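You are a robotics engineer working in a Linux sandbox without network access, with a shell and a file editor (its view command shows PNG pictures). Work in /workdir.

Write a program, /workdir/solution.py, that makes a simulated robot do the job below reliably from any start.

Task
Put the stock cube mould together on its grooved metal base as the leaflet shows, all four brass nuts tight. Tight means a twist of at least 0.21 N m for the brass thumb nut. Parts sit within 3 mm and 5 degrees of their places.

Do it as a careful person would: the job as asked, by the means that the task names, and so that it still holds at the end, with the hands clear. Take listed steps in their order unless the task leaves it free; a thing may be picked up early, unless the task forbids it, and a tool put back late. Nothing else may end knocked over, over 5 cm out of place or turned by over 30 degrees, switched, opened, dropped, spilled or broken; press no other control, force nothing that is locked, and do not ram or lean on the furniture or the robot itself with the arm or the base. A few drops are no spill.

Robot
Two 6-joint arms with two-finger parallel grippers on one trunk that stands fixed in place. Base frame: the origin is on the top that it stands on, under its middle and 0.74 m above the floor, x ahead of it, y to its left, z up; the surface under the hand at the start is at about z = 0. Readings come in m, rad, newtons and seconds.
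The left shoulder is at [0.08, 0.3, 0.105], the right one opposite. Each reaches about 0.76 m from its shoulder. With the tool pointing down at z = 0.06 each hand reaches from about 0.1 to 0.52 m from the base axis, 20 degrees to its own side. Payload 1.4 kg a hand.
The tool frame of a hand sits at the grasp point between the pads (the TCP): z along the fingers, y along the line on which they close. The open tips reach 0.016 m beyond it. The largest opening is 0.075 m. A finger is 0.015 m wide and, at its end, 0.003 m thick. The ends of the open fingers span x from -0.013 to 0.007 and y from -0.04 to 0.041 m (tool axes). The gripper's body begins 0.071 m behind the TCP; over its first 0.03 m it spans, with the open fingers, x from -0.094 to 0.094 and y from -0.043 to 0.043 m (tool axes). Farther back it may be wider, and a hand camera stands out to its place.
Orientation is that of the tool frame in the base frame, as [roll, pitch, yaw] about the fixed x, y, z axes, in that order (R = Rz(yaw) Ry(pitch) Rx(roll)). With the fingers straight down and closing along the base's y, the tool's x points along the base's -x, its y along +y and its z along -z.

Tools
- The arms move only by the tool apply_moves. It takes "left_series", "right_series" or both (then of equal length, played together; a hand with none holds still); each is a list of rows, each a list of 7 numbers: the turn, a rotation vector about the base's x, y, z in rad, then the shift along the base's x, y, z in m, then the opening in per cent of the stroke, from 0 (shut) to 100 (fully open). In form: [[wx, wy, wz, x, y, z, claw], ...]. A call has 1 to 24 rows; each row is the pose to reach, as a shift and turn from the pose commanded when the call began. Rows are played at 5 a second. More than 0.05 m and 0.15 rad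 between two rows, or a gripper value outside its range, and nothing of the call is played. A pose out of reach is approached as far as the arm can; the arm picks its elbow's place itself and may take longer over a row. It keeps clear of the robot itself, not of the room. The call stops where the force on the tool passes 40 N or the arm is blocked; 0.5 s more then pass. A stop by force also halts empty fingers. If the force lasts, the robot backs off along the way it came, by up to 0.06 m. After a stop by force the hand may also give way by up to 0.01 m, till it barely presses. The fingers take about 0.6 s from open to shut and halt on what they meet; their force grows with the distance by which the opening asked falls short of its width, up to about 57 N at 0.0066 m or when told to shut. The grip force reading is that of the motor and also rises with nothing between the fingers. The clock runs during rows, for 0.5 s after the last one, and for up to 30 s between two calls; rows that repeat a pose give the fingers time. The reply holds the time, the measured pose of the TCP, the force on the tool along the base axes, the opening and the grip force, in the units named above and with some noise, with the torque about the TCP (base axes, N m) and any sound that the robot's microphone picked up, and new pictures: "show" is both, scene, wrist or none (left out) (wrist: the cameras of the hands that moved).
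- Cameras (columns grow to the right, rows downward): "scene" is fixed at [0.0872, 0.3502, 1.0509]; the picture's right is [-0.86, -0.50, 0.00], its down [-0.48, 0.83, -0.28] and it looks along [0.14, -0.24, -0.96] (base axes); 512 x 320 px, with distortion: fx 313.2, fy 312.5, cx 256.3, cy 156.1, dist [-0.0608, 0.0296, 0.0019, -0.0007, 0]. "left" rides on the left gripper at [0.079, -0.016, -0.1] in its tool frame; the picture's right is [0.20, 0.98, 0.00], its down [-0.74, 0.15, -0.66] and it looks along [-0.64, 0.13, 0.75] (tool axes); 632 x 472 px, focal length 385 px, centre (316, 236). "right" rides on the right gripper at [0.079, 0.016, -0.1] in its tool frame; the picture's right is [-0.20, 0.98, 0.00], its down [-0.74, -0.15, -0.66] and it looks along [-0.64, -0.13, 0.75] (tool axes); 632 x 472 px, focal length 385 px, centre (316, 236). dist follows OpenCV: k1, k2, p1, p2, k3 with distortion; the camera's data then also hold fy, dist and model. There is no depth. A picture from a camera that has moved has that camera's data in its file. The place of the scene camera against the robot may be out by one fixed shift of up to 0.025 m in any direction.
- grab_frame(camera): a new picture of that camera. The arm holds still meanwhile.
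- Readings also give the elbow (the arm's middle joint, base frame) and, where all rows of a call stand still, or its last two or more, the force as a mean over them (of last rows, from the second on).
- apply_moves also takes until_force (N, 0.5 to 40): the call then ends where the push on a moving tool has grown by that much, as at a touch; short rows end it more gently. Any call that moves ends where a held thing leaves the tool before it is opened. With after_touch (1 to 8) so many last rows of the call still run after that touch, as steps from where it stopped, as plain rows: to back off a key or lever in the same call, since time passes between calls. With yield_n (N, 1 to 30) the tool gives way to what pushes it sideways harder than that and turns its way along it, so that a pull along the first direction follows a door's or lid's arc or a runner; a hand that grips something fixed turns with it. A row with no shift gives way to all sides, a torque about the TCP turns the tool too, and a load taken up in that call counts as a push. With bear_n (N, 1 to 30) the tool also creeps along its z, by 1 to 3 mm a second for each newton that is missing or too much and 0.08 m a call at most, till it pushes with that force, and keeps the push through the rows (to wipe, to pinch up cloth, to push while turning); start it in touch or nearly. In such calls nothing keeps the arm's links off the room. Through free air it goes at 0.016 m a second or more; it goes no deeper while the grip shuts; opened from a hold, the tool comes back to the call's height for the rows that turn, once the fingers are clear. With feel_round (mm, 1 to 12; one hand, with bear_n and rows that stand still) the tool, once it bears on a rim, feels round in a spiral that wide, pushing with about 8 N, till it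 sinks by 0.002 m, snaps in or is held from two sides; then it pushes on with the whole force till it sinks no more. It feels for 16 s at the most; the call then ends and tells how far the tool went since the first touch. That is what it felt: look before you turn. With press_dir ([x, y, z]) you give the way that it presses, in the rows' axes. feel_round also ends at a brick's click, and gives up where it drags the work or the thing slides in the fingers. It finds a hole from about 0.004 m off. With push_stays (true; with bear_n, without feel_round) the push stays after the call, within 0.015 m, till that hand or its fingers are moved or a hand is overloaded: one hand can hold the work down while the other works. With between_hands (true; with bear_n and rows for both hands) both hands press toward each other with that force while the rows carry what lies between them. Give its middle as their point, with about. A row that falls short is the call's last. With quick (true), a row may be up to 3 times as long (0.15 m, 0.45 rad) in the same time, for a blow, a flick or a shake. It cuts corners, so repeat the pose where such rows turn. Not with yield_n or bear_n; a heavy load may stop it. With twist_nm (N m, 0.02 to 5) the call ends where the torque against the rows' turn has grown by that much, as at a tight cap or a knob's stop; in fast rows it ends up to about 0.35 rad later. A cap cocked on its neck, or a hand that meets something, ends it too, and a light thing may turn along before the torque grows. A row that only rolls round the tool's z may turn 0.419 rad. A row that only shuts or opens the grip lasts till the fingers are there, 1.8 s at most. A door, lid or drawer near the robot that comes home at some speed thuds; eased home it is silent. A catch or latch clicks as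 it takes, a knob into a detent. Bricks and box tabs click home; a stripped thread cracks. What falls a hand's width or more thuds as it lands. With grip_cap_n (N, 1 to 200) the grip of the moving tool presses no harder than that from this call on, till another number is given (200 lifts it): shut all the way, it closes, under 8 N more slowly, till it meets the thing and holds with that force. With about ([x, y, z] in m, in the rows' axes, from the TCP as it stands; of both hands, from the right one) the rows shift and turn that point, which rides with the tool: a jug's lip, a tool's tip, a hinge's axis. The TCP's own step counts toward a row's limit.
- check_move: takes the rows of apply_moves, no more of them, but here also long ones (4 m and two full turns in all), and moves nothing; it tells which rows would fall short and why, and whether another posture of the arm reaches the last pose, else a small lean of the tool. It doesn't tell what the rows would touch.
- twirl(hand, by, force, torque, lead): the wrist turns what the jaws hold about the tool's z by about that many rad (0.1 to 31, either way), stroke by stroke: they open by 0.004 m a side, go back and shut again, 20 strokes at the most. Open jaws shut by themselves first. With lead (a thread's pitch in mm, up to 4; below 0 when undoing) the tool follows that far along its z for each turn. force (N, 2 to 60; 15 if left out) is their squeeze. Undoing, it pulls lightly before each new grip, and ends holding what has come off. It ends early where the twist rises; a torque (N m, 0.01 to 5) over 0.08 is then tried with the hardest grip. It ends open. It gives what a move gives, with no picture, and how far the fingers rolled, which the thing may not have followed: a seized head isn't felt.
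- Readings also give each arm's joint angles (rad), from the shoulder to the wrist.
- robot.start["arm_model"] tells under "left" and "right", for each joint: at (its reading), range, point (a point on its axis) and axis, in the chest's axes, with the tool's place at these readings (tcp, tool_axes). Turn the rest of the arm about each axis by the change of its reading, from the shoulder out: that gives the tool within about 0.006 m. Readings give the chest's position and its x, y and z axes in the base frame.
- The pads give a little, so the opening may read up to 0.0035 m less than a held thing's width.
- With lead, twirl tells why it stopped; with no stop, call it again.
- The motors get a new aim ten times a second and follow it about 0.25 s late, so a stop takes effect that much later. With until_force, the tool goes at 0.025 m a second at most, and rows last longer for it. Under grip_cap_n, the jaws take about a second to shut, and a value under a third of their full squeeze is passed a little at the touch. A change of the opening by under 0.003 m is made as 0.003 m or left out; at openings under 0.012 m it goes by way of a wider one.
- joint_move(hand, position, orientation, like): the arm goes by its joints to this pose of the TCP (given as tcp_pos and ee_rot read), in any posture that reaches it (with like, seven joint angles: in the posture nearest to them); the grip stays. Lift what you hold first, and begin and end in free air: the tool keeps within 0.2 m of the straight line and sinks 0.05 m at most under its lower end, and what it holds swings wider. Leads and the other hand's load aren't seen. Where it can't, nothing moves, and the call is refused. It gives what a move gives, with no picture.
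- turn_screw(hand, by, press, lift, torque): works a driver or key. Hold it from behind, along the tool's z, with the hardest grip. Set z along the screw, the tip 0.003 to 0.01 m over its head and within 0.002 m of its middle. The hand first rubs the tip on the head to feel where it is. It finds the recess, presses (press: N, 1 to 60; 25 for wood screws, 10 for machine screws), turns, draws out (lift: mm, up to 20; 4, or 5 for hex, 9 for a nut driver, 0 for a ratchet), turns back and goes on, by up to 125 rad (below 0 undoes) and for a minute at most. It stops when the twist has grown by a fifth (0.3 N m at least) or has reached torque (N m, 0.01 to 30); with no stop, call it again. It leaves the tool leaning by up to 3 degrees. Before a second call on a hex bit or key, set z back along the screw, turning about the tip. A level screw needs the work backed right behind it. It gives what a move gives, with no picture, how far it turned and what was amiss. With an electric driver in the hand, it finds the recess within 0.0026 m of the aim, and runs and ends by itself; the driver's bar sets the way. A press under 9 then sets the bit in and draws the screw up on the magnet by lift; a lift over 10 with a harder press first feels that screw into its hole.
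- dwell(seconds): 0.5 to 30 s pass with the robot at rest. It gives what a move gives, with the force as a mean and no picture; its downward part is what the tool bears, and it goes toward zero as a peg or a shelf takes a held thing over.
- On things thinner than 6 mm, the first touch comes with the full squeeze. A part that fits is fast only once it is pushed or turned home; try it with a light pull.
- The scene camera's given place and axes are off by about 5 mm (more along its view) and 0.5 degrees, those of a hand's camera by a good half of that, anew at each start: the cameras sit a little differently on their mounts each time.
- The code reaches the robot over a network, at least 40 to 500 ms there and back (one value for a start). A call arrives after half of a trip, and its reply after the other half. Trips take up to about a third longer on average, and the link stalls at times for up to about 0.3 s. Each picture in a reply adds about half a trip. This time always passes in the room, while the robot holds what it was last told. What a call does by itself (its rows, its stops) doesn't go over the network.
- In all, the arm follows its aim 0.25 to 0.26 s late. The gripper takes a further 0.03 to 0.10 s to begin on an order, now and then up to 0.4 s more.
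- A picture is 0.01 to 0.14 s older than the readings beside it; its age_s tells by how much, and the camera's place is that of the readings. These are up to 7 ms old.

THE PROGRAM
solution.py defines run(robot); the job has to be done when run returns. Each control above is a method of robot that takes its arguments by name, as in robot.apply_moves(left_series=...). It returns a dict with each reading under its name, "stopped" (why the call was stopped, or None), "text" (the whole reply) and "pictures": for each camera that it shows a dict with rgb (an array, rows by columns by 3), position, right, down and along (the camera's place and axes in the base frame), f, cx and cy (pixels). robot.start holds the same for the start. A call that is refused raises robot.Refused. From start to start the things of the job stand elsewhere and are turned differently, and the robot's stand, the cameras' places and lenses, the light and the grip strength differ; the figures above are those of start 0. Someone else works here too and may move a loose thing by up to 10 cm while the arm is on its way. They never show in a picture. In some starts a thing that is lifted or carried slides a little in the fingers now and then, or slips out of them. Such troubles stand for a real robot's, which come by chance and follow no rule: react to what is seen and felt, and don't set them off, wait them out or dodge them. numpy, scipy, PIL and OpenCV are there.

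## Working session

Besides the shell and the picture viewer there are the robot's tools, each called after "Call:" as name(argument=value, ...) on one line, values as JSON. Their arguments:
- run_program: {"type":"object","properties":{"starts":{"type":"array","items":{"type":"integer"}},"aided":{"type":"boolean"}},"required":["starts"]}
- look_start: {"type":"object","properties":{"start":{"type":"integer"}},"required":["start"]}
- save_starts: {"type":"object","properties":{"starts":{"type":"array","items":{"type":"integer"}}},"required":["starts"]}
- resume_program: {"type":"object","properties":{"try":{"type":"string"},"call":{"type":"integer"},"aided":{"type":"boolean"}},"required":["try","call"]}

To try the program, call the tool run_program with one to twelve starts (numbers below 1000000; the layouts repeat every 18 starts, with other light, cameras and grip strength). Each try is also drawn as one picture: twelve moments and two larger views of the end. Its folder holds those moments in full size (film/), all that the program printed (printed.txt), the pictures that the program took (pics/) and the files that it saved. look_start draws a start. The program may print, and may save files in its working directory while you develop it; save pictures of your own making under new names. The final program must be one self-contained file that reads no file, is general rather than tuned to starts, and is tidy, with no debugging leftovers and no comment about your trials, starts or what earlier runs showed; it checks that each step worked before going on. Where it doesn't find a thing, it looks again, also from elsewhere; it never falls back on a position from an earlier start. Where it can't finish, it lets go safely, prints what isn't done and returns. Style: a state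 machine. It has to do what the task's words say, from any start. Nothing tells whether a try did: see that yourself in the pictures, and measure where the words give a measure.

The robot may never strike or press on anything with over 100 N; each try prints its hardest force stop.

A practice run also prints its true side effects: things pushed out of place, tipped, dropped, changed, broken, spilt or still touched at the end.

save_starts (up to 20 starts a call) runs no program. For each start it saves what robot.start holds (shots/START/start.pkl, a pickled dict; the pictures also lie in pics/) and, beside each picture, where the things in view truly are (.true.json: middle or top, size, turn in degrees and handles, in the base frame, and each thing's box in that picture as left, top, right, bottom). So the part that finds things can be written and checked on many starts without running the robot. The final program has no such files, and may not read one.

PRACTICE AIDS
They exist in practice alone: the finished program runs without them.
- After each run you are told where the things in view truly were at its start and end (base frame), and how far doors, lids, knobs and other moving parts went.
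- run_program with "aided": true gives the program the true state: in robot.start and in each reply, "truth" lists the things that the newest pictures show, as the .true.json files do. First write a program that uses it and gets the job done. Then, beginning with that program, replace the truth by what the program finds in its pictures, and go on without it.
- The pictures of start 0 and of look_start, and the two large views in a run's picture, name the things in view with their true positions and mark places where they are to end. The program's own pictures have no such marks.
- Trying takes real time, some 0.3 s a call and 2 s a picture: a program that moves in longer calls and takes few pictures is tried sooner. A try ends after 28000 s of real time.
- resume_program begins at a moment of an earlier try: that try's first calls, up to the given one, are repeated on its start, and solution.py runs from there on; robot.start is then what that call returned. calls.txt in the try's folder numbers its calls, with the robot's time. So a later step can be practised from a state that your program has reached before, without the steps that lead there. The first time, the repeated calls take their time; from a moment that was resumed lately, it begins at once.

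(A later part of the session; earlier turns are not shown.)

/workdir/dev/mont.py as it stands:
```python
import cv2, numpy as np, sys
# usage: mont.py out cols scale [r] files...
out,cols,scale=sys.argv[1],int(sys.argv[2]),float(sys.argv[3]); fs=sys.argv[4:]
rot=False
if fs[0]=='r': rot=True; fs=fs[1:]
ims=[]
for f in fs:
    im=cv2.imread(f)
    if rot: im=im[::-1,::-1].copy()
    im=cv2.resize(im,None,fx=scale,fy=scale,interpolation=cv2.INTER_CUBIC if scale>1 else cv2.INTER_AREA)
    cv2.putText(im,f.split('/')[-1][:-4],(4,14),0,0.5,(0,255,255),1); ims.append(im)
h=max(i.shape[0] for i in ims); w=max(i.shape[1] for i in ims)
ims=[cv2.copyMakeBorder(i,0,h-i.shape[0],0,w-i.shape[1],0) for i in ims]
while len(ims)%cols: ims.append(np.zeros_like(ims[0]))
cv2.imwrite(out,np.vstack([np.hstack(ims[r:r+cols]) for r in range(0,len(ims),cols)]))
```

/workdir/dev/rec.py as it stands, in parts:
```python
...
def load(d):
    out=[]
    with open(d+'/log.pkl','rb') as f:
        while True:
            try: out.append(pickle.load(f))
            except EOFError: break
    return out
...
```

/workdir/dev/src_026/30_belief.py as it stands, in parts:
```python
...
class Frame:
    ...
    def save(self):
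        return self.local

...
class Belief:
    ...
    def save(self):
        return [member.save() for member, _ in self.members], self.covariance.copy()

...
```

```bash
cd /workdir; cat src/40_arm.py
```

```text
# ----------------------------------------------------------------------------------------------
# The arms: kinematics, their errors, and the moves that the robot is asked for
# ----------------------------------------------------------------------------------------------

JOINTS = [0, 1, 3, 4, 5, 6]
STROKE = 0.075
FLIP = np.diag([-1.0, 1.0, -1.0])
# For each joint: how far its command must lead to overcome friction, its backlash (rad), its spring (N m / rad).
DEAD_BAND = np.array([0.006, 0.0115, 0.0095, 0.0105, 0.01, 0.0065])
BACKLASH = np.array([0.0023, 0.0, 0.0, 0.0007, 0.002, 0.0007])
STIFFNESS = np.array([90.0, 95.0, 95.0, 10.0, 11.0, 10.0])
PLAY = spread(0.0012, 0.004)
PARKED = 1.35


def row_between(A, B, claw):
    return [*turn_of(B[:3, :3] @ A[:3, :3].T).tolist(), *(B[:3, 3] - A[:3, 3]).tolist(), float(claw)]


class Chain:
    """A turning base, three pitch joints in one plane, a sideways wrist and a roll."""

    def __init__(self, start, side):
        model = start["arm_model"][side]
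        q, self.range = np.array(model["at"])[JOINTS], np.array(model["range"])[JOINTS]
        point, axis = np.array(model["point"])[JOINTS] + start["chest position"], np.array(model["axis"])[JOINTS]
        self.foot = point[0] * (1, 1, 0)
        self.sign = np.sign(axis[0, 2])
        outward = np.cross(axis[1], EZ)
        wrist = point[4] + axis[4] * (axis[4] @ (point[5] - point[4]))
        plane = np.array([[(p - self.foot) @ outward, p[2]] for p in (point[1], point[2], point[3], wrist)])
        links = np.diff(plane, axis=0)
        self.shoulder, self.lengths = plane[0], np.linalg.norm(links, axis=1)
        self.bends = wrap(np.arctan2(links[:, 0], links[:, 1]) - np.cumsum(q[1:4]))
        self.reach = np.array(model["tool_axes"]) @ (np.array(model["tcp"]) + start["chest position"] - wrist)

    def forward(self, q):
        """The tool's pose, and a point on and the direction of each joint's axis."""
        heading = turn(EZ * self.sign * q[0])
        angles = np.cumsum(q[1:4]) + self.bends
        plane = np.cumsum(np.r_[[self.shoulder], np.c_[np.sin(angles), np.cos(angles)] * self.lengths[:, None]], 0)
        points = self.foot + plane[:, :1] * heading[:, 0] + plane[:, 1:] * EZ
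        pitched = heading @ turn(EY * (q[1:4].sum() - np.pi))
        leaned = pitched @ turn(-EX * self.sign * (q[4] - np.pi / 2))
        R = leaned @ turn(-EZ * self.sign * q[5]) @ FLIP
        axes = np.array([EZ * self.sign, *[heading[:, 1]] * 3, -self.sign * pitched[:, 0], -self.sign * leaned[:, 2]])
        return pose(R, points[3] + R @ self.reach), np.r_[[self.foot], points, points[3:]], axes

    def tool(self, q):
        return self.forward(q)[0]

    def solve(self, T):
        """The joint angles for a tool pose; out of reach, the elbow comes out straight."""
        wrist = T[:3, 3] - T[:3, :3] @ self.reach - self.foot
        heading = np.arctan2(wrist[1], wrist[0])
        R = turn(-EZ * heading) @ T[:3, :3] @ FLIP
        pitch, lean, roll = np.arctan2(R[0, 2], R[2, 2]), -np.arcsin(np.clip(R[1, 2], -1, 1)), np.arctan2(R[1, 0], R[1, 1])
        last = pitch + np.pi + self.bends[2]
        span = np.array([np.hypot(wrist[0], wrist[1]), wrist[2]]) - self.shoulder
        span -= self.lengths[2] * np.array([np.sin(last), np.cos(last)])
        upper, lower = self.lengths[:2]
        cosine = (span @ span - upper ** 2 - lower ** 2) / (2 * upper * lower)
        elbow = np.arccos(np.clip(cosine, -1, 1))
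        first = np.arctan2(span[0], span[1]) - np.arctan2(lower * np.sin(elbow), upper + lower * np.cos(elbow))
        q1 = first - self.bends[0]
        q2 = first + elbow - self.bends[1] - q1
        return np.array([self.sign * heading, q1, q2, pitch + np.pi - q1 - q2, np.pi / 2 - self.sign * lean, -self.sign * roll])

    def room(self, q):
        """The least angle that any joint has left, with a straight elbow counted as a limit."""
        return min((q - self.range[:, 0]).min(), (self.range[:, 1] - q).min(), (q[2] + self.bends[1] - self.bends[0] - 0.3) / 2)


class Hand:
    """One arm: where its tool truly is, as far as the filter knows, and how to send it somewhere."""

    def __init__(self, robot, belief, side):
        self.robot, self.belief, self.side = robot, belief, side
        self.chain = Chain(robot.start, side)
        self.outward = 1 if side == "left" else -1
        # Joint offsets (6), the stand's pose (6), sag of four joints (4), passing play at the tool (6).
        self.errors = np.zeros(22)
        self.states = belief.enrol(self, 22)
        self.play_states = slice(self.states.stop - 6, self.states.stop)
        offsets, sags = (0.012, 0.015, 0.025, 0.04, 0.04, 0.045), (0.028, 0.03, 0.04, 0.03)
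        belief.reset(self.states, np.r_[offsets, spread(0.004, 0.015), sags, PLAY])
        self.q, self.slack, self.friction = None, np.zeros(6), np.ones(6)
        self.held = self.grip = self.picture = None
        self.read(robot.start)
        self.command, self.claw = self.motors, 100.0
        self.camera = Frame(belief)
        self.camera.put(self, inverse(self.reading) @ Picture(robot.start["pictures"][side]).place, spread(0.0025, 0.004))
        self.fingers = Frame(belief)
        self.fingers.put(self, np.eye(4), spread(0.0001, 0.001))

    def nudge(self, change):
        self.errors = self.errors + change

    def save(self):
        return self.errors.copy()

    def restore(self, errors):
        self.errors = errors.copy()

    def loosen(self, deviation):
        self.belief.covariance[self.play_states, self.play_states] += np.diag(deviation ** 2)

    def levers(self, q):
        """For joints 1 to 4, about how hard the arm's weight turns them."""
        T, points, axes = self.chain.forward(q)
        weight = (points[4] + T[:3, 3]) / 2
        return np.cross(weight - points[1:5], axes[1:5])[:, 2] - (0.3, 0.2, 0, 0)

    def bent(self, q):
        return q + self.errors[:6] + np.r_[0, self.errors[12:16] * self.levers(q), 0]

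    def stand(self):
        foot = pose(np.eye(3), self.chain.foot)
        return foot @ step(self.errors[6:12]) @ inverse(foot)

    def pose_at(self, q):
        return self.stand() @ self.chain.tool(self.bent(q)) @ step(self.errors[16:])

    def pose(self):
        return self.pose_at(self.q)

    def sensitivity(self):
        _, points, axes = self.chain.forward(self.bent(self.q))
        joints = adjoint(self.stand()) @ np.c_[np.cross(points, axes), axes].T
        twists = np.zeros((6, STATES))
        twists[:, self.states] = np.c_[joints, adjoint(pose(np.eye(3), self.chain.foot)),
                                       joints[:, 1:5] * self.levers(self.q), adjoint(self.pose())]
        return twists

    def solve(self, T):
        """The joint readings at which the tool truly is at T, and the room that the joints have there."""
        bent = self.chain.solve(inverse(self.stand()) @ T @ inverse(step(self.errors[16:])))
        q = 2 * bent - self.bent(bent - self.errors[:6]) - self.errors[:6]
        return q, self.chain.room(q)

    def fade(self, kept):
        """Keeps only a share of what is known about the play at the tool."""
        play, covariance = self.play_states, self.belief.covariance
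        self.errors[16:] *= kept
        covariance[play, :] *= kept
        covariance[:, play] *= kept
        covariance[play, play] += np.diag((1 - kept ** 2) * PLAY ** 2)

    def recall(self, q):
        """Thinks of the arm as standing at other readings, to study a picture that was taken there."""
        if q is not self.q:
            self.q = q
            self.fade(0.0)

    def read(self, reply):
        """Takes in the readings of a reply. The play at the tool changes as the arm moves."""
        side = self.side
        reading = pose(Rotation.from_euler("xyz", reply[side + "_ee_rot"]).as_matrix(), reply[side + "_tcp_pos"])
        self.motors = (self.chain.solve(reading) + np.array(reply[side + "_joint angles"])[JOINTS]) / 2
        if self.q is None:
            self.q = self.motors
        else:
            self.q = np.clip(self.q, self.motors - BACKLASH, self.motors + BACKLASH)
            moved = twist_of(inverse(self.reading) @ reading)
            self.fade(np.exp(-np.linalg.norm(moved[:3]) / 0.04 - np.linalg.norm(moved[3:]) / 0.3 - 0.15))
        self.reading, self.opening = reading, reply[side + "_opening"]
        self.force, self.torque = np.array(reply[side + "_force"]), np.array(reply[side + "_ft_torque"])

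    def play(self, changes, claws=None, touch=False, speed=1.0, **options):
        """Plays changes of the joint commands, in as many rows as they need."""
        start, command = self.q, self.command
        limits = self.chain.range + (0.012, -0.012)
        changes = [np.clip(command + change, *limits.T) - command for change in changes]
        rows = [(command, self.chain.tool(command), self.claw)]
        for change, claw in zip(changes, claws or [self.claw] * len(changes)):
            before = rows[-1]
            for count in itertools.count(1):
                postures = np.linspace(before[0], command + change, count + 1)[1:]
                poses = [before[1], *map(self.chain.tool, postures)]
                gaps = np.array([twist_of(inverse(A) @ B) for A, B in zip(poses, poses[1:])])
                if max(np.linalg.norm(gaps[:, :3], axis=1).max() / 0.047, np.linalg.norm(gaps[:, 3:], axis=1).max() / 0.14,
                       np.abs(postures[0] - before[0]).max() / 0.2) < speed:
                    break
            rows += [(q, T, claw) for q, T in zip(postures, poses[1:])]
        if np.abs(rows[-1][0] - rows[-2][0]).max() > 0.06:
            rows.append(rows[-1])
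        if speed > 1:
            options["quick"] = True
        while len(rows) > 1:
            series = [row_between(rows[0][1], T, claw) for _, T, claw in rows[1:25]]
            reply = self.robot.apply_moves(**{self.side + "_series": series}, **options)
            self.read(reply)
            rows = rows[len(series):]
            self.command, _, self.claw = rows[0]
            short = next((why for what, why in reply.items() if "out of reach" in what), None)
            if reply["stopped"] or short:
                ends = np.where(self.motors < self.chain.range.mean(1), *self.chain.range.T)
                self.command = np.where(np.abs(ends - self.motors) < 0.03, ends, self.motors) if short else self.motors
                self.slack = self.command - self.motors
                raise (Setback if reply["stopped"] else OutOfReach)(f"{self.side} arm: {reply['stopped'] or short}")
        self.note_slack(start, changes, touch)
        if not touch and np.abs(self.command - self.q - self.slack).max() > 0.035 and np.linalg.norm(self.force) > 12:
            self.slack = self.command - self.q
            self.relax()
            raise Setback(f"the {self.side} arm has met something")

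    def note_slack(self, start, changes, touch):
        """Keeps track of how far each command now leads its joint, and learns the dead bands."""
        steps = np.diff([np.zeros(6), *changes], axis=0)
        last = np.zeros(6)
        for one in steps:
            last = np.where(one * last >= 0, last + one, np.where(np.abs(one) > 0.002, one, last))
        way, band, steady = np.sign(last), self.dead_band(self.q), np.abs(changes[-1] - last) < 0.002
        driven = ((np.abs(last) > 2.3 * band) | steady & ((self.q - start) * way > 0.003)) & (not touch)
        self.q = np.where(driven, self.motors - way * BACKLASH, self.q)
        grown = changes[-1] - (self.q - start)
        if np.abs(changes[-1]).max() < 0.4 and (np.abs(self.slack) < 1.5 * band).all():
            turned = driven & steady & (self.slack * way < -0.85 * band)
            self.friction += 0.15 * turned * (np.clip(self.friction * np.abs(grown) / band / 2, 0.4, 2.2) - self.friction)
        self.slack = self.slack + grown
        if not touch:
            self.slack = np.where(driven, way * band, np.clip(self.slack, -1.4 * band, 1.4 * band))

    def dead_band(self, q):
        """How far each command has to lead before its joint moves; the shoulder sticks more at long reach."""
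        return DEAD_BAND * self.friction * (1, 1 + 1.8 * self.levers(q)[0], 1, 1, 1, 1)

    def follow(self, path, claws=None, pushes=None, **options):
        """Goes through these joint readings; each command leads by what the joint's friction swallows.

        With pushes (a force at the tool for each row, base axes) it also leads by what the springs give.
        """
        changes, before, band = [], self.q, self.dead_band(path[-1])
        slack = np.clip(self.slack, -band, band)
        for k, q in enumerate(path):
            way = q - before
            slack = np.where(np.abs(way) > 0.0015, np.sign(way) * band, slack)
            spring = 0.0
            if pushes is not None:
                T, points, axes = self.chain.forward(q)
                spring = np.cross(axes, T[:3, 3] - points) @ pushes[k] / STIFFNESS
            changes.append(q - self.q + slack + spring - self.slack)
            before = np.where(np.abs(way) > 0.0015, q, before)
        self.play(changes, claws, **options)

    def relax(self):
        """Takes back whatever push the arm has built up."""
        self.follow([self.q], touch=True)

    def trace(self, poses, **options):
        self.follow([self.posture(T) for T in poses], **options)

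    def posture(self, T):
        """The joint readings for a pose; the tool leans outward or inward about its point if only that reaches it."""
        out = (T[:3, 3] - self.chain.foot) * (1, 1, 0)
        axis = np.cross(out, EZ) / np.linalg.norm(out)
        for lean in sorted(np.arange(45, -30 if np.linalg.norm(out) < 0.25 else -1, -1) * 0.02, key=abs):
            q, _ = self.solve(pose(turn(axis * lean) @ T[:3, :3], T[:3, 3]))
            roll = np.clip(q[5], *(self.chain.range[5] + (0.035, -0.035)))
            if abs(roll - q[5]) < 0.15 and self.chain.room(np.r_[q[:5], roll]) > 0.03:
                return np.r_[q[:5], roll]
        raise OutOfReach(f"the {self.side} arm can't reach {T[:3, 3].round(3)}")

    def leeway(self, q):
        """About how far the gripper is from where the robot would halt it, for coming near a foot, an arm or the mast."""
        T, joints, _ = self.chain.forward(q)
        body, rail, camera = apply(T, [(-0.02, 0, -0.052), (-0.043, 0, -0.122), (0.087, -0.02 * self.outward, -0.145)])
        x, y, z = np.r_[body[0], abs(body[1]), body[2]] - np.abs(self.chain.foot)
        upper, lens = joints[2] - joints[1], camera - joints[1]
        return min(np.linalg.norm((x, max(0.0, abs(y) - 0.065), z - 0.05)) - 0.095, np.linalg.norm((x, y, z - 0.107)) - 0.114,
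                   np.linalg.norm(lens - upper * np.clip(lens @ upper / (upper @ upper), 0, 1)) - 0.068,
                   np.linalg.norm(rail[:2] - self.chain.foot[:2] * (1, -1)) - 0.135,
                   np.linalg.norm(body[:2]) - 0.1, np.linalg.norm(camera[:2]) - 0.05)

    def clear_of_robot(self, T):
        """A pose moved sideways to where the tool can swing freely."""
        for post, radius in ((self.chain.foot, 0.15), (self.chain.foot * (1, -1, 1), 0.2), (np.zeros(3), 0.15)):
            out = (T[:3, 3] - post) * (1, 1, 0)
            T = shifted(T, out * max(0.0, radius / np.linalg.norm(out) - 1))
        return T

    def barred(self, T):
        """Whether the robot says that it would halt this arm on the last of its way down to a pose, or just beside it."""
        above = self.posture(self.clear_of_robot(raised(T, 0.1)))
        stops = [raised(T, 0.05), *(shifted(T, 0.005 * (side - EZ)) for side in (EX, EY, -EX, -EY))]
        postures = [*np.linspace(self.q, above, 11)[1:], *map(self.posture, stops)]
        here = self.chain.tool(self.command)
        series = [row_between(here, self.chain.tool(q), 60.0) for q in postures]
        text = self.robot.check_move(**{self.side + "_series": series})["text"]
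        return any(f"row {row}: the arm would meet the robot's body" in text for row in range(11, len(series) + 1))

    def line(self, goal, pace=0.03):
        """Poses along the straight way from here to a goal."""
        here = self.pose()
        shift, spin = goal[:3, 3] - here[:3, 3], turn_of(goal[:3, :3] @ here[:3, :3].T)
        count = int(max(np.linalg.norm(shift) / pace, np.linalg.norm(spin) / 0.13)) + 1
        return [pose(turn(spin * k / count) @ here[:3, :3], here[:3, 3] + shift * k / count) for k in range(1, count + 1)]

    def go(self, goal, pace=0.025, **options):
        self.trace(self.line(goal, pace), **options)

    def points(self, opening=None):
        return gripper_points(self.claw * STROKE / 100 if opening is None else opening, self.camera.local[:3, 3])

    def loaded_points(self):
        if self.held is None:
            return self.points()
        return np.r_[self.points(self.opening), apply(self.held.local, self.held.shape.outline())]

    def miss(self, goal):
        """Shift and turn (base axes) that are still missing to a pose."""
        here = self.pose()
        return np.r_[goal[:3, 3] - here[:3, 3], turn_of(goal[:3, :3] @ here[:3, :3].T)]

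    def settle(self, goal, side=0.001, height=0.0015, lean=0.015, yaw=0.008, tries=3):
        """Corrects the pose until it is within these bounds of the goal; gives the number of moves made."""
        goal, bounds = self.pose_at(self.posture(goal)), np.array([side, side, height, lean, lean, yaw])
        for done in range(tries):
            miss = self.miss(goal)
            if (np.abs(miss) < bounds).all():
                return done
            T, points, axes = self.chain.forward(self.q)
            slopes = np.c_[np.cross(axes, T[:3, 3] - points), axes].T / bounds[:, None]
            options, leads = [], self.slack / self.dead_band(self.q)
            for moving in itertools.product((False, True), repeat=6):
                change = np.zeros(6)
                if any(moving):
                    change[list(moving)] = np.linalg.lstsq(slopes[:, list(moving)], miss / bounds, rcond=None)[0]
                reverses = np.abs(np.sign(change) - leads) * moving
                cost = np.sum((miss / bounds - slopes @ change) ** 2) + 0.15 * sum(moving) + 0.1 * reverses.sum()
                options.append((cost, change))
            change = min(options, key=lambda option: option[0])[1]
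            if not change.any():
                return done
            self.follow([np.clip(self.q + change, *self.chain.range.T)])
        return tries

    def stance(self, heading, radius=0.14, spin=0.0):
        """A pose high over the table, at a heading counted from straight ahead toward the arm's own side."""
        heading *= self.outward
        return tool_down(self.chain.foot + (radius * np.cos(heading), radius * np.sin(heading), 0.15), heading + spin)

    def parked(self):
        return raised(self.stance(PARKED, 0.22), 0.06)

    def heading_to(self, T):
        return np.arctan2(T[1, 3] - self.chain.foot[1], T[0, 3] - self.chain.foot[0])

    def open_to(self, width, rows=1, **options):
        claw = float(np.clip(100 * width / STROKE, 0, 100))
        self.play([np.zeros(6)] * rows, [claw] * rows, touch=True, **options)

    def look(self):
        """A new picture of the hand's camera, with the gripper taken out of it."""
        reply = self.robot.apply_moves(**{self.side + "_series": [[0.0] * 6 + [self.claw]]}, show="wrist")
        before = self.q
        self.read(reply)
        self.slack = self.slack - (self.q - before)
        picture = self.picture = Picture(reply["pictures"][self.side])
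        picture.free[int(0.82 * picture.height):] = 0
        for hull in finger_hulls(self.opening):
            picture.block(apply(inverse(self.camera.local), hull), 5)
        return picture

    def calibrate(self, data):
        """Finds the camera's place on the hand from the fingers in its picture."""
        picture = Picture(data)
        self.fingers.shape = fingers_shape(self.opening)
        self.belief.observe(picture, self.camera, [self.fingers], [[self.fingers]])
```

```bash
cd /workdir; P=runs/026_start195/pics; python3 dev/mont.py /tmp/m.png 4 0.6 $P/544_left.png $P/548_left.png $P/550_left.png $P/553_left.png $P/555_left.png $P/557_left.png $P/560_left.png $P/563_left.png $P/566_left.png $P/571_left.png $P/573_left.png $P/574_left.png
```

```text
(no output)
```

View /tmp/m.png

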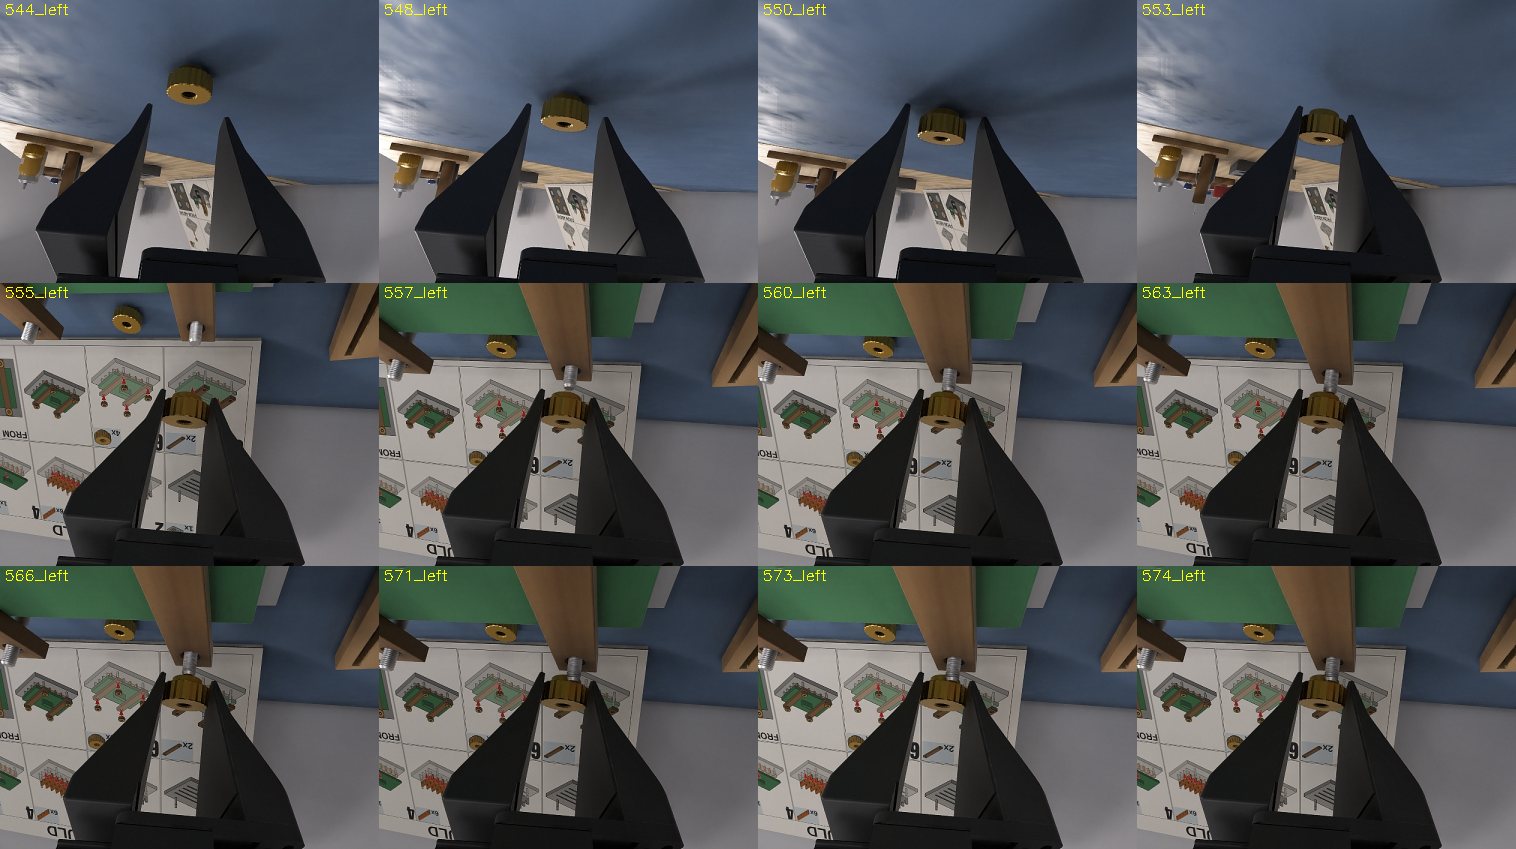

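```bash
cd /workdir; python3 - <<'E'
from PIL import Image, ImageDraw
import json
P='runs/026_start195/pics/'
ns=[557,560,563,566,571,573,574,578]
W=Image.new('RGB',(4*400,2*400))
for k,n in enumerate(ns):
    im=Image.open(f'{P}{n}_left.png').crop((250,120,383,253)).resize((400,400),Image.LANCZOS).rotate(180)
    ImageDraw.Draw(im).text((4,4),str(n),fill='yellow')
    W.paste(im,(k%4*400,k//4*400))
    j=json.load(open(f'{P}{n}_left.json')); print(n,j['position'],j['along'])
W.save('/tmp/m.png')
E
grep -n "def nut\|NUT_START\|BAR_TOP\|STUD" src/10_shapes.py
```

```text
557 [0.3185, 0.1934, 0.1381] [0.9505, -0.1592, -0.2669]
560 [0.3211, 0.1911, 0.1314] [0.9547, -0.1606, -0.2505]
563 [0.3204, 0.1918, 0.1311] [0.9554, -0.1598, -0.2484]
566 [0.3203, 0.192, 0.1307] [0.9557, -0.162, -0.2457]
571 [0.3241, 0.1906, 0.1243] [0.9592, -0.1611, -0.2323]
573 [0.3239, 0.1908, 0.1246] [0.9597, -0.1608, -0.2304]
574 [0.3239, 0.1908, 0.1246] [0.9597, -0.1608, -0.2304]
578 [0.3265, 0.1901, 0.1602] [0.9634, -0.1596, -0.2154]
15:BAR_TOP = BAR_FLOOR + 0.012
16:STUD_X, STUD_Y, STUD_TOP = 0.060, 0.080, 0.078
19:NUT_START = STUD_TOP - 0.005
21:STUDS = [(x, y) for x in (-STUD_X, STUD_X) for y in (-STUD_Y, STUD_Y)]
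26:           "bar": [flat(x, 0, BAR_FLOOR, np.pi / 2) for x in (-STUD_X, STUD_X)],
27:           "nut": [flat(x, y, NUT_START) for x, y in STUDS]}
131:    for x, y in STUDS:
132:        shape.post(x, y, 0.004, BASE_TOP + 0.006, STUD_TOP)
133:        shape.ring(x, y, STUD_TOP, 0.004, 10)
185:    for x in (-STUD_Y, STUD_Y):
190:def nut_shape():
```

View /tmp/m.png

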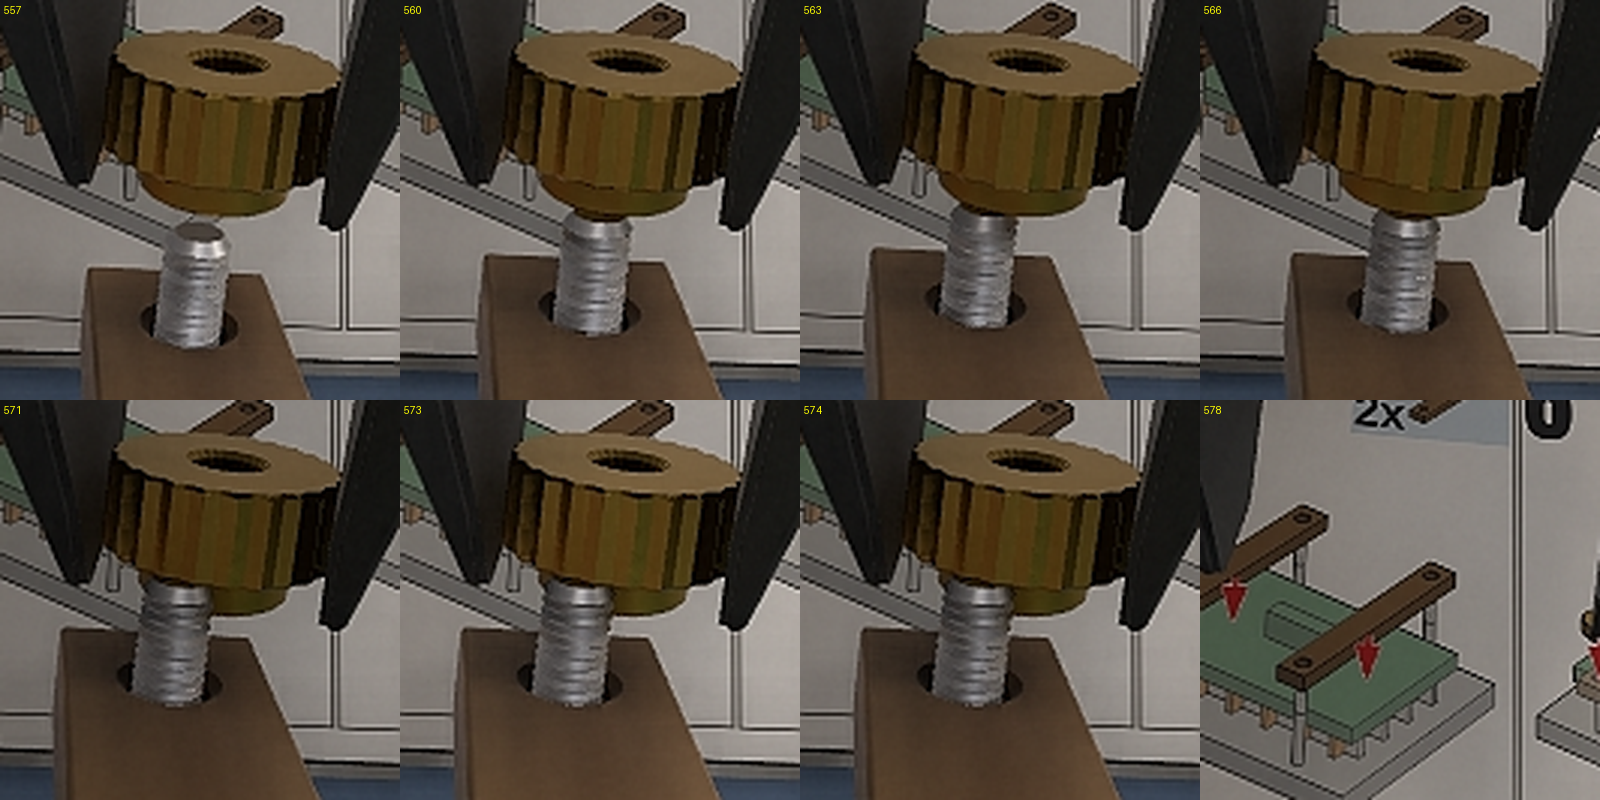

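```bash
cd /workdir; cat src/10_shapes.py
```

```text
# ----------------------------------------------------------------------------------------------
# Models of the parts: x along the part, z up, origin in the middle of the underside
# ----------------------------------------------------------------------------------------------

TABLE, GREY, GREEN, WOOD, ORANGE, BRASS, DARK = range(7)
PITCH = 0.030
SLAT = 0.0025
BASE_TOP = 0.020
GROOVE_FLOOR = 0.012
GRID_TOP = 0.048
LID_SKIRT, LID_TOP = 0.007, 0.013
BAR_FLOOR = GRID_TOP - LID_SKIRT + LID_TOP
BAR_TOP = BAR_FLOOR + 0.012
STUD_X, STUD_Y, STUD_TOP = 0.060, 0.080, 0.078
RACK_FLOOR, RACK_TOP = 0.007, 0.0155
NUT_RADIUS, NUT_COLLAR, NUT_HEIGHT = 0.0134, 0.006, 0.016
NUT_START = STUD_TOP - 0.005
FINGER_TIP = 0.016
STUDS = [(x, y) for x in (-STUD_X, STUD_X) for y in (-STUD_Y, STUD_Y)]
# The leaflet's steps, each with its seats on the base.
LEAFLET = {"long slat": [flat(0, (k - 1.5) * PITCH, GROOVE_FLOOR) for k in range(4)],
           "cross slat": [flat((k - 2.5) * PITCH, 0, BASE_TOP, np.pi / 2) for k in range(6)],
           "lid": [flat(0, 0, GRID_TOP - LID_SKIRT)],
           "bar": [flat(x, 0, BAR_FLOOR, np.pi / 2) for x in (-STUD_X, STUD_X)],
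           "nut": [flat(x, y, NUT_START) for x, y in STUDS]}


class Shape:
    """Points on a part's edges and the boxes that fill it.

    A row of edges holds the point, the edge's direction, the normals of the two faces that meet
    there and a weight. Posts are upright cylinders, whose outline depends on the eye.
    """

    def __init__(self, size=None, colour=GREY, spacing=0.004):
        self.size, self.colour, self.spacing = size, colour, spacing
        self.edges = np.zeros((0, 13))
        self.solids = np.zeros((0, 2, 3))
        self.posts = []

    def edge(self, a, b, face, other=None, weight=1.0):
        a, b = np.array(a, float), np.array(b, float)
        length = np.linalg.norm(b - a)
        count = max(1, round(length / self.spacing))
        along = (np.arange(count)[:, None] + 0.5) / count
        rest = np.r_[(b - a) / length, face, face if other is None else other, weight]
        self.edges = np.vstack([self.edges, np.hstack([a + along * (b - a), np.tile(rest, (count, 1))])])

    def solid(self, low, high):
        self.solids = np.concatenate([self.solids, [[low, high]]])

    def box(self, low, high, foot=0.3, weight=1.0):
        self.solid(low, high)
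        ends, axes = np.array([low, high], float), np.eye(3)
        for k, u, v in itertools.product(range(3), (0, 1), (0, 1)):
            i, j = (k + 1) % 3, (k + 2) % 3
            a = ends[0].copy()
            a[i], a[j] = ends[u, i], ends[v, j]
            b = a.copy()
            b[k] = ends[1, k]
            share = foot if k != 2 and a[2] == ends[0, 2] else 1.0
            if share:
                self.edge(a, b, axes[i] * (2 * u - 1), axes[j] * (2 * v - 1), weight * share)

    def slot(self, half_length, y, half_width, z, weight=1.0):
        for sign in (-1, 1):
            side = y + sign * half_width
            self.edge((-half_length, side, z), (half_length, side, z), EZ, weight=weight)
            end = sign * half_length
            self.edge((end, y - half_width, z), (end, y + half_width, z), EZ, weight=2 * weight)

    def ring(self, x, y, z, radius, count, rim=True, face=EZ, weight=1.0):
        angle = np.arange(count) * 2 * np.pi / count
        out = np.c_[np.cos(angle), np.sin(angle), 0 * angle]
        faces = np.tile(face, (count, 1))
        rows = np.c_[(x, y, z) + radius * out, np.cross(EZ, out), faces, out if rim else faces, np.full(count, weight)]
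        self.edges = np.vstack([self.edges, rows])

    def post(self, x, y, radius, low, high):
        self.posts.append((x, y, radius, low, high))
        for a, b in ((0.92, 0.38), (0.7, 0.7), (0.38, 0.92))[(0 if radius > 0.01 else 1):(3 if radius > 0.01 else 2)]:
            self.solid((x - a * radius, y - b * radius, low), (x + a * radius, y + b * radius, high))

    def facing(self, eye):
        """The edge rows that are turned toward an eye (given in the part's frame)."""
        sight = eye - self.edges[:, :3]
        sight /= np.linalg.norm(sight, axis=1)[:, None]
        cosine = np.maximum((sight * self.edges[:, 6:9]).sum(1), (sight * self.edges[:, 9:12]).sum(1))
        rows = [self.edges[cosine > 0.03]]
        for x, y, radius, low, high in self.posts:
            dx, dy = eye[0] - x, eye[1] - y
            if np.hypot(dx, dy) > 1.2 * radius:
                z = np.arange(low + 0.002, high - 0.001, self.spacing)
                for sign in (-1, 1):
                    angle = np.arctan2(dy, dx) + sign * np.arccos(radius / np.hypot(dx, dy))
                    row = np.tile(np.r_[x + radius * np.cos(angle), y + radius * np.sin(angle), 0, EZ, EZ, EZ, 1], (len(z), 1))
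                    row[:, 2] = z
                    rows.append(row)
        return np.vstack(rows)

    def hides(self, points, eye):
        """Which points (in the part's frame) it hides from the eye."""
        if not len(self.solids) or not len(points):
            return np.zeros(len(points), bool)
        ray = eye - points
        ray = np.where(np.abs(ray) < 1e-9, 1e-9, ray)[:, None]
        one = (self.solids[None, :, 0] + 0.0003 - points[:, None]) / ray
        two = (self.solids[None, :, 1] - 0.0003 - points[:, None]) / ray
        enter, leave = np.minimum(one, two).max(2), np.maximum(one, two).min(2)
        return ((leave > np.maximum(enter, 0.004)) & (enter < 1)).any(1)

    def outline(self):
        """Points on the edges of the box round the part."""
        length, width, height = self.size
        return np.array([(x, y, z) for x in np.linspace(-length / 2, length / 2, int(length / 0.025) + 2)
                         for y in np.linspace(-width / 2, width / 2, int(width / 0.025) + 2) for z in (0, height)])

    def gap(self, points):
        """How far points (in the part's frame) are from its boxes."""
        out = np.maximum(self.solids[None, :, 0] - points[:, None], points[:, None] - self.solids[None, :, 1])
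        return (np.linalg.norm(np.maximum(out, 0), axis=2) + np.minimum(out.max(2), 0)).min(1)


def base_shape():
    shape = Shape((0.22, 0.19, BASE_TOP))
    shape.box((-0.11, -0.095, 0), (0.11, 0.095, BASE_TOP), foot=0.15)
    for k in range(4):
        shape.slot(0.0905, (k - 1.5) * PITCH, 0.003, BASE_TOP, 0.7)
    for x, y in STUDS:
        shape.post(x, y, 0.004, BASE_TOP + 0.006, STUD_TOP)
        shape.ring(x, y, STUD_TOP, 0.004, 10)
    return shape


def slat_shape(half_length, height, notches, upward, colour):
    """A slat with notches that open upward or downward."""
    shape = Shape((2 * half_length, 2 * SLAT, height), colour, 0.003)
    mouth, back = (height, 0.0) if upward else (0.0, height)
    out = EZ if upward else -EZ
    root, chamfer = mouth - 0.0145 * out[2], 0.0013
    centres = (np.arange(notches) - (notches - 1) / 2) * PITCH
    marks = np.r_[-half_length, np.c_[centres - 0.003, centres + 0.003].ravel(), half_length]
    shape.solid((-half_length, -SLAT, min(root, back)), (half_length, SLAT, max(root, back)))
    for a, b in zip(marks[::2], marks[1::2]):
        inner = root - 0.001 * out[2]
        shape.solid((a, -SLAT, min(inner, mouth)), (b, SLAT, max(inner, mouth)))
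        cut = [chamfer * (abs(x) < half_length) for x in (a, b)]
        for side in (-1, 1):
            shape.edge((a + cut[0], side * SLAT, mouth), (b - cut[1], side * SLAT, mouth), out, side * EY)
        for x, sign, c in ((a, -1, cut[0]), (b, 1, cut[1])):
            shape.edge((x - sign * c, -SLAT, mouth), (x - sign * c, SLAT, mouth), out, out if c else sign * EX)
            for side in (-1, 1):
                y = side * SLAT
                shape.edge((x, y, root if c else back), (x, y, mouth - c * out[2]), sign * EX, side * EY)
    for side in (-1, 1):
        y = side * SLAT
        shape.edge((-half_length, y, back), (half_length, y, back), -out, side * EY)
        shape.edge((side * half_length, -SLAT, back), (side * half_length, SLAT, back), -out, side * EX, 2.0)
        for x in centres:
            shape.edge((x - 0.003, y, root), (x + 0.003, y, root), out, side * EY)
    return shape


def rack_shape(half_length, half_width, slots, pitch, slot_length):
    shape = Shape((2 * half_length, 2 * half_width, RACK_TOP), WOOD)
    shape.box((-half_length, -half_width, 0), (half_length, half_width, RACK_TOP), foot=0.15)
    shape.slots = (np.arange(slots) - (slots - 1) / 2) * pitch
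    for y in shape.slots:
        shape.slot(slot_length / 2 + 0.001, y, 0.0033, RACK_TOP, 0.3)
    return shape


def lid_shape():
    shape = Shape((0.191, 0.131, LID_TOP), GREEN)
    shape.box((-0.0955, -0.0655, 0), (0.0955, 0.0655, LID_TOP - 0.0005))
    shape.box((-0.0228, -0.0067, LID_TOP), (0.0228, 0.0067, 0.0345), weight=0.7)
    return shape


def bar_shape():
    shape = Shape((0.19, 0.024, 0.012), WOOD, 0.003)
    shape.box((-0.095, -0.012, 0), (0.095, 0.012, 0.0118))
    for x in (-STUD_Y, STUD_Y):
        shape.ring(x, 0, 0.012, 0.0055, 14, rim=False, weight=0.7)
    return shape


def nut_shape():
    shape = Shape((2 * NUT_RADIUS, 2 * NUT_RADIUS, NUT_HEIGHT), BRASS, 0.002)
    shape.post(0, 0, NUT_RADIUS, NUT_COLLAR, NUT_HEIGHT)
    shape.solid((-0.007, -0.007, 0), (0.007, 0.007, NUT_COLLAR + 0.001))
    shape.ring(0, 0, NUT_HEIGHT, NUT_RADIUS, 48)
    shape.ring(0, 0, NUT_COLLAR, NUT_RADIUS, 48, face=-EZ, weight=0.5)
    shape.ring(0, 0, NUT_HEIGHT, 0.0043, 18, rim=False)
    shape.ring(0, 0, 0, 0.0043, 18, rim=False, face=-EZ)
    shape.ring(0, 0, 0, 0.008, 28, rim=False, face=-EZ, weight=0.5)
    return shape


# A finger's corners in tool axes, with y counted outward from its pad.
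FINGER = dict(tip=(0.0056, 0.0001, 0.016), tip_out=(0.0059, 0.0027, 0.0159), knee=(0.0059, 0.0077, -0.0113),
              root_out=(0.0062, 0.0216, -0.045), root=(0.0057, 0.0026, -0.045), heel=(-0.0074, -0.0001, 0.0145),
              back=(-0.0459, 0.0019, -0.03))


def finger_point(corner, side, opening):
    return np.array([corner[0], side * (opening / 2 + corner[1]), corner[2]])


def fingers_shape(opening):
    shape = Shape(colour=DARK, spacing=0.002)
    for side in (-1, 1):
        at = {name: finger_point(corner, side, opening) for name, corner in FINGER.items()}
        for a, b, face, weight in (("tip", "tip_out", EX, 3), ("tip_out", "knee", EX, 1), ("knee", "root_out", EX, 0.3),
                                   ("tip", "root", side * EY, 0.5), ("tip", "heel", -side * EY, 1),
                                   ("heel", "back", -side * EY, 0.5)):
            shape.edge(at[a], at[b], face, weight=weight)
    return shape


def finger_hulls(opening):
    """Convex pieces that cover both fingers as the hand's camera sees them."""
    point = [FINGER[name] for name in ("tip", "tip_out", "heel", "knee")]
    knee = [FINGER["knee"], (0.006, 0.001, -0.0113), (-0.031, 0.001, -0.0113), (-0.031, 0.0077, -0.0113)]
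    root = [(0.007, 0.002, -0.062), (0.007, 0.03, -0.058), (-0.075, 0.002, -0.062), (-0.075, 0.03, -0.062)]
    return [np.array([finger_point(corner, side, opening) for corner in piece])
            for side in (-1, 1) for piece in (point + knee, knee + root)]


def gripper_points(opening, camera):
    """Points on the outside of the fingers, the gripper's body and the camera, in tool axes."""
    points = []
    for z in np.r_[0.016:-0.02:-0.006, -0.03:-0.072:-0.01]:
        back = np.interp(-z, (-0.0145, 0.03, 0.071), (-0.0074, -0.046, -0.09))
        thick = np.interp(-z, (-0.016, 0.0113, 0.045), (0.003, 0.0077, 0.0216))
        for x in np.linspace(back, 0.006, int((0.006 - back) / 0.012) + 2):
            points += [(x, side * min(opening / 2 + y, 0.046), z) for side in (-1, 1) for y in (0, thick)]
    points += itertools.product(np.linspace(-0.094, 0.04, 8), np.linspace(-0.043, 0.043, 5), (-0.071,))
    points += itertools.product((-0.094, 0.04), (-0.043, 0, 0.043), (-0.1, -0.16))
    points += itertools.product((0.055, 0.08, 0.105), camera[1] + np.array([-0.023, 0, 0.023]), (-0.083, -0.13))
    return np.array(points)


SHAPES = {"base": base_shape(), "long rack": rack_shape(0.1003, 0.0602, 4, 0.030, 0.18),
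          "cross rack": rack_shape(0.0705, 0.096, 6, 0.032, 0.12), "long slat": slat_shape(0.09, 0.036, 6, True, GREY),
          "cross slat": slat_shape(0.06, 0.028, 4, False, ORANGE), "lid": lid_shape(), "bar": bar_shape(),
          "nut": nut_shape()}
```

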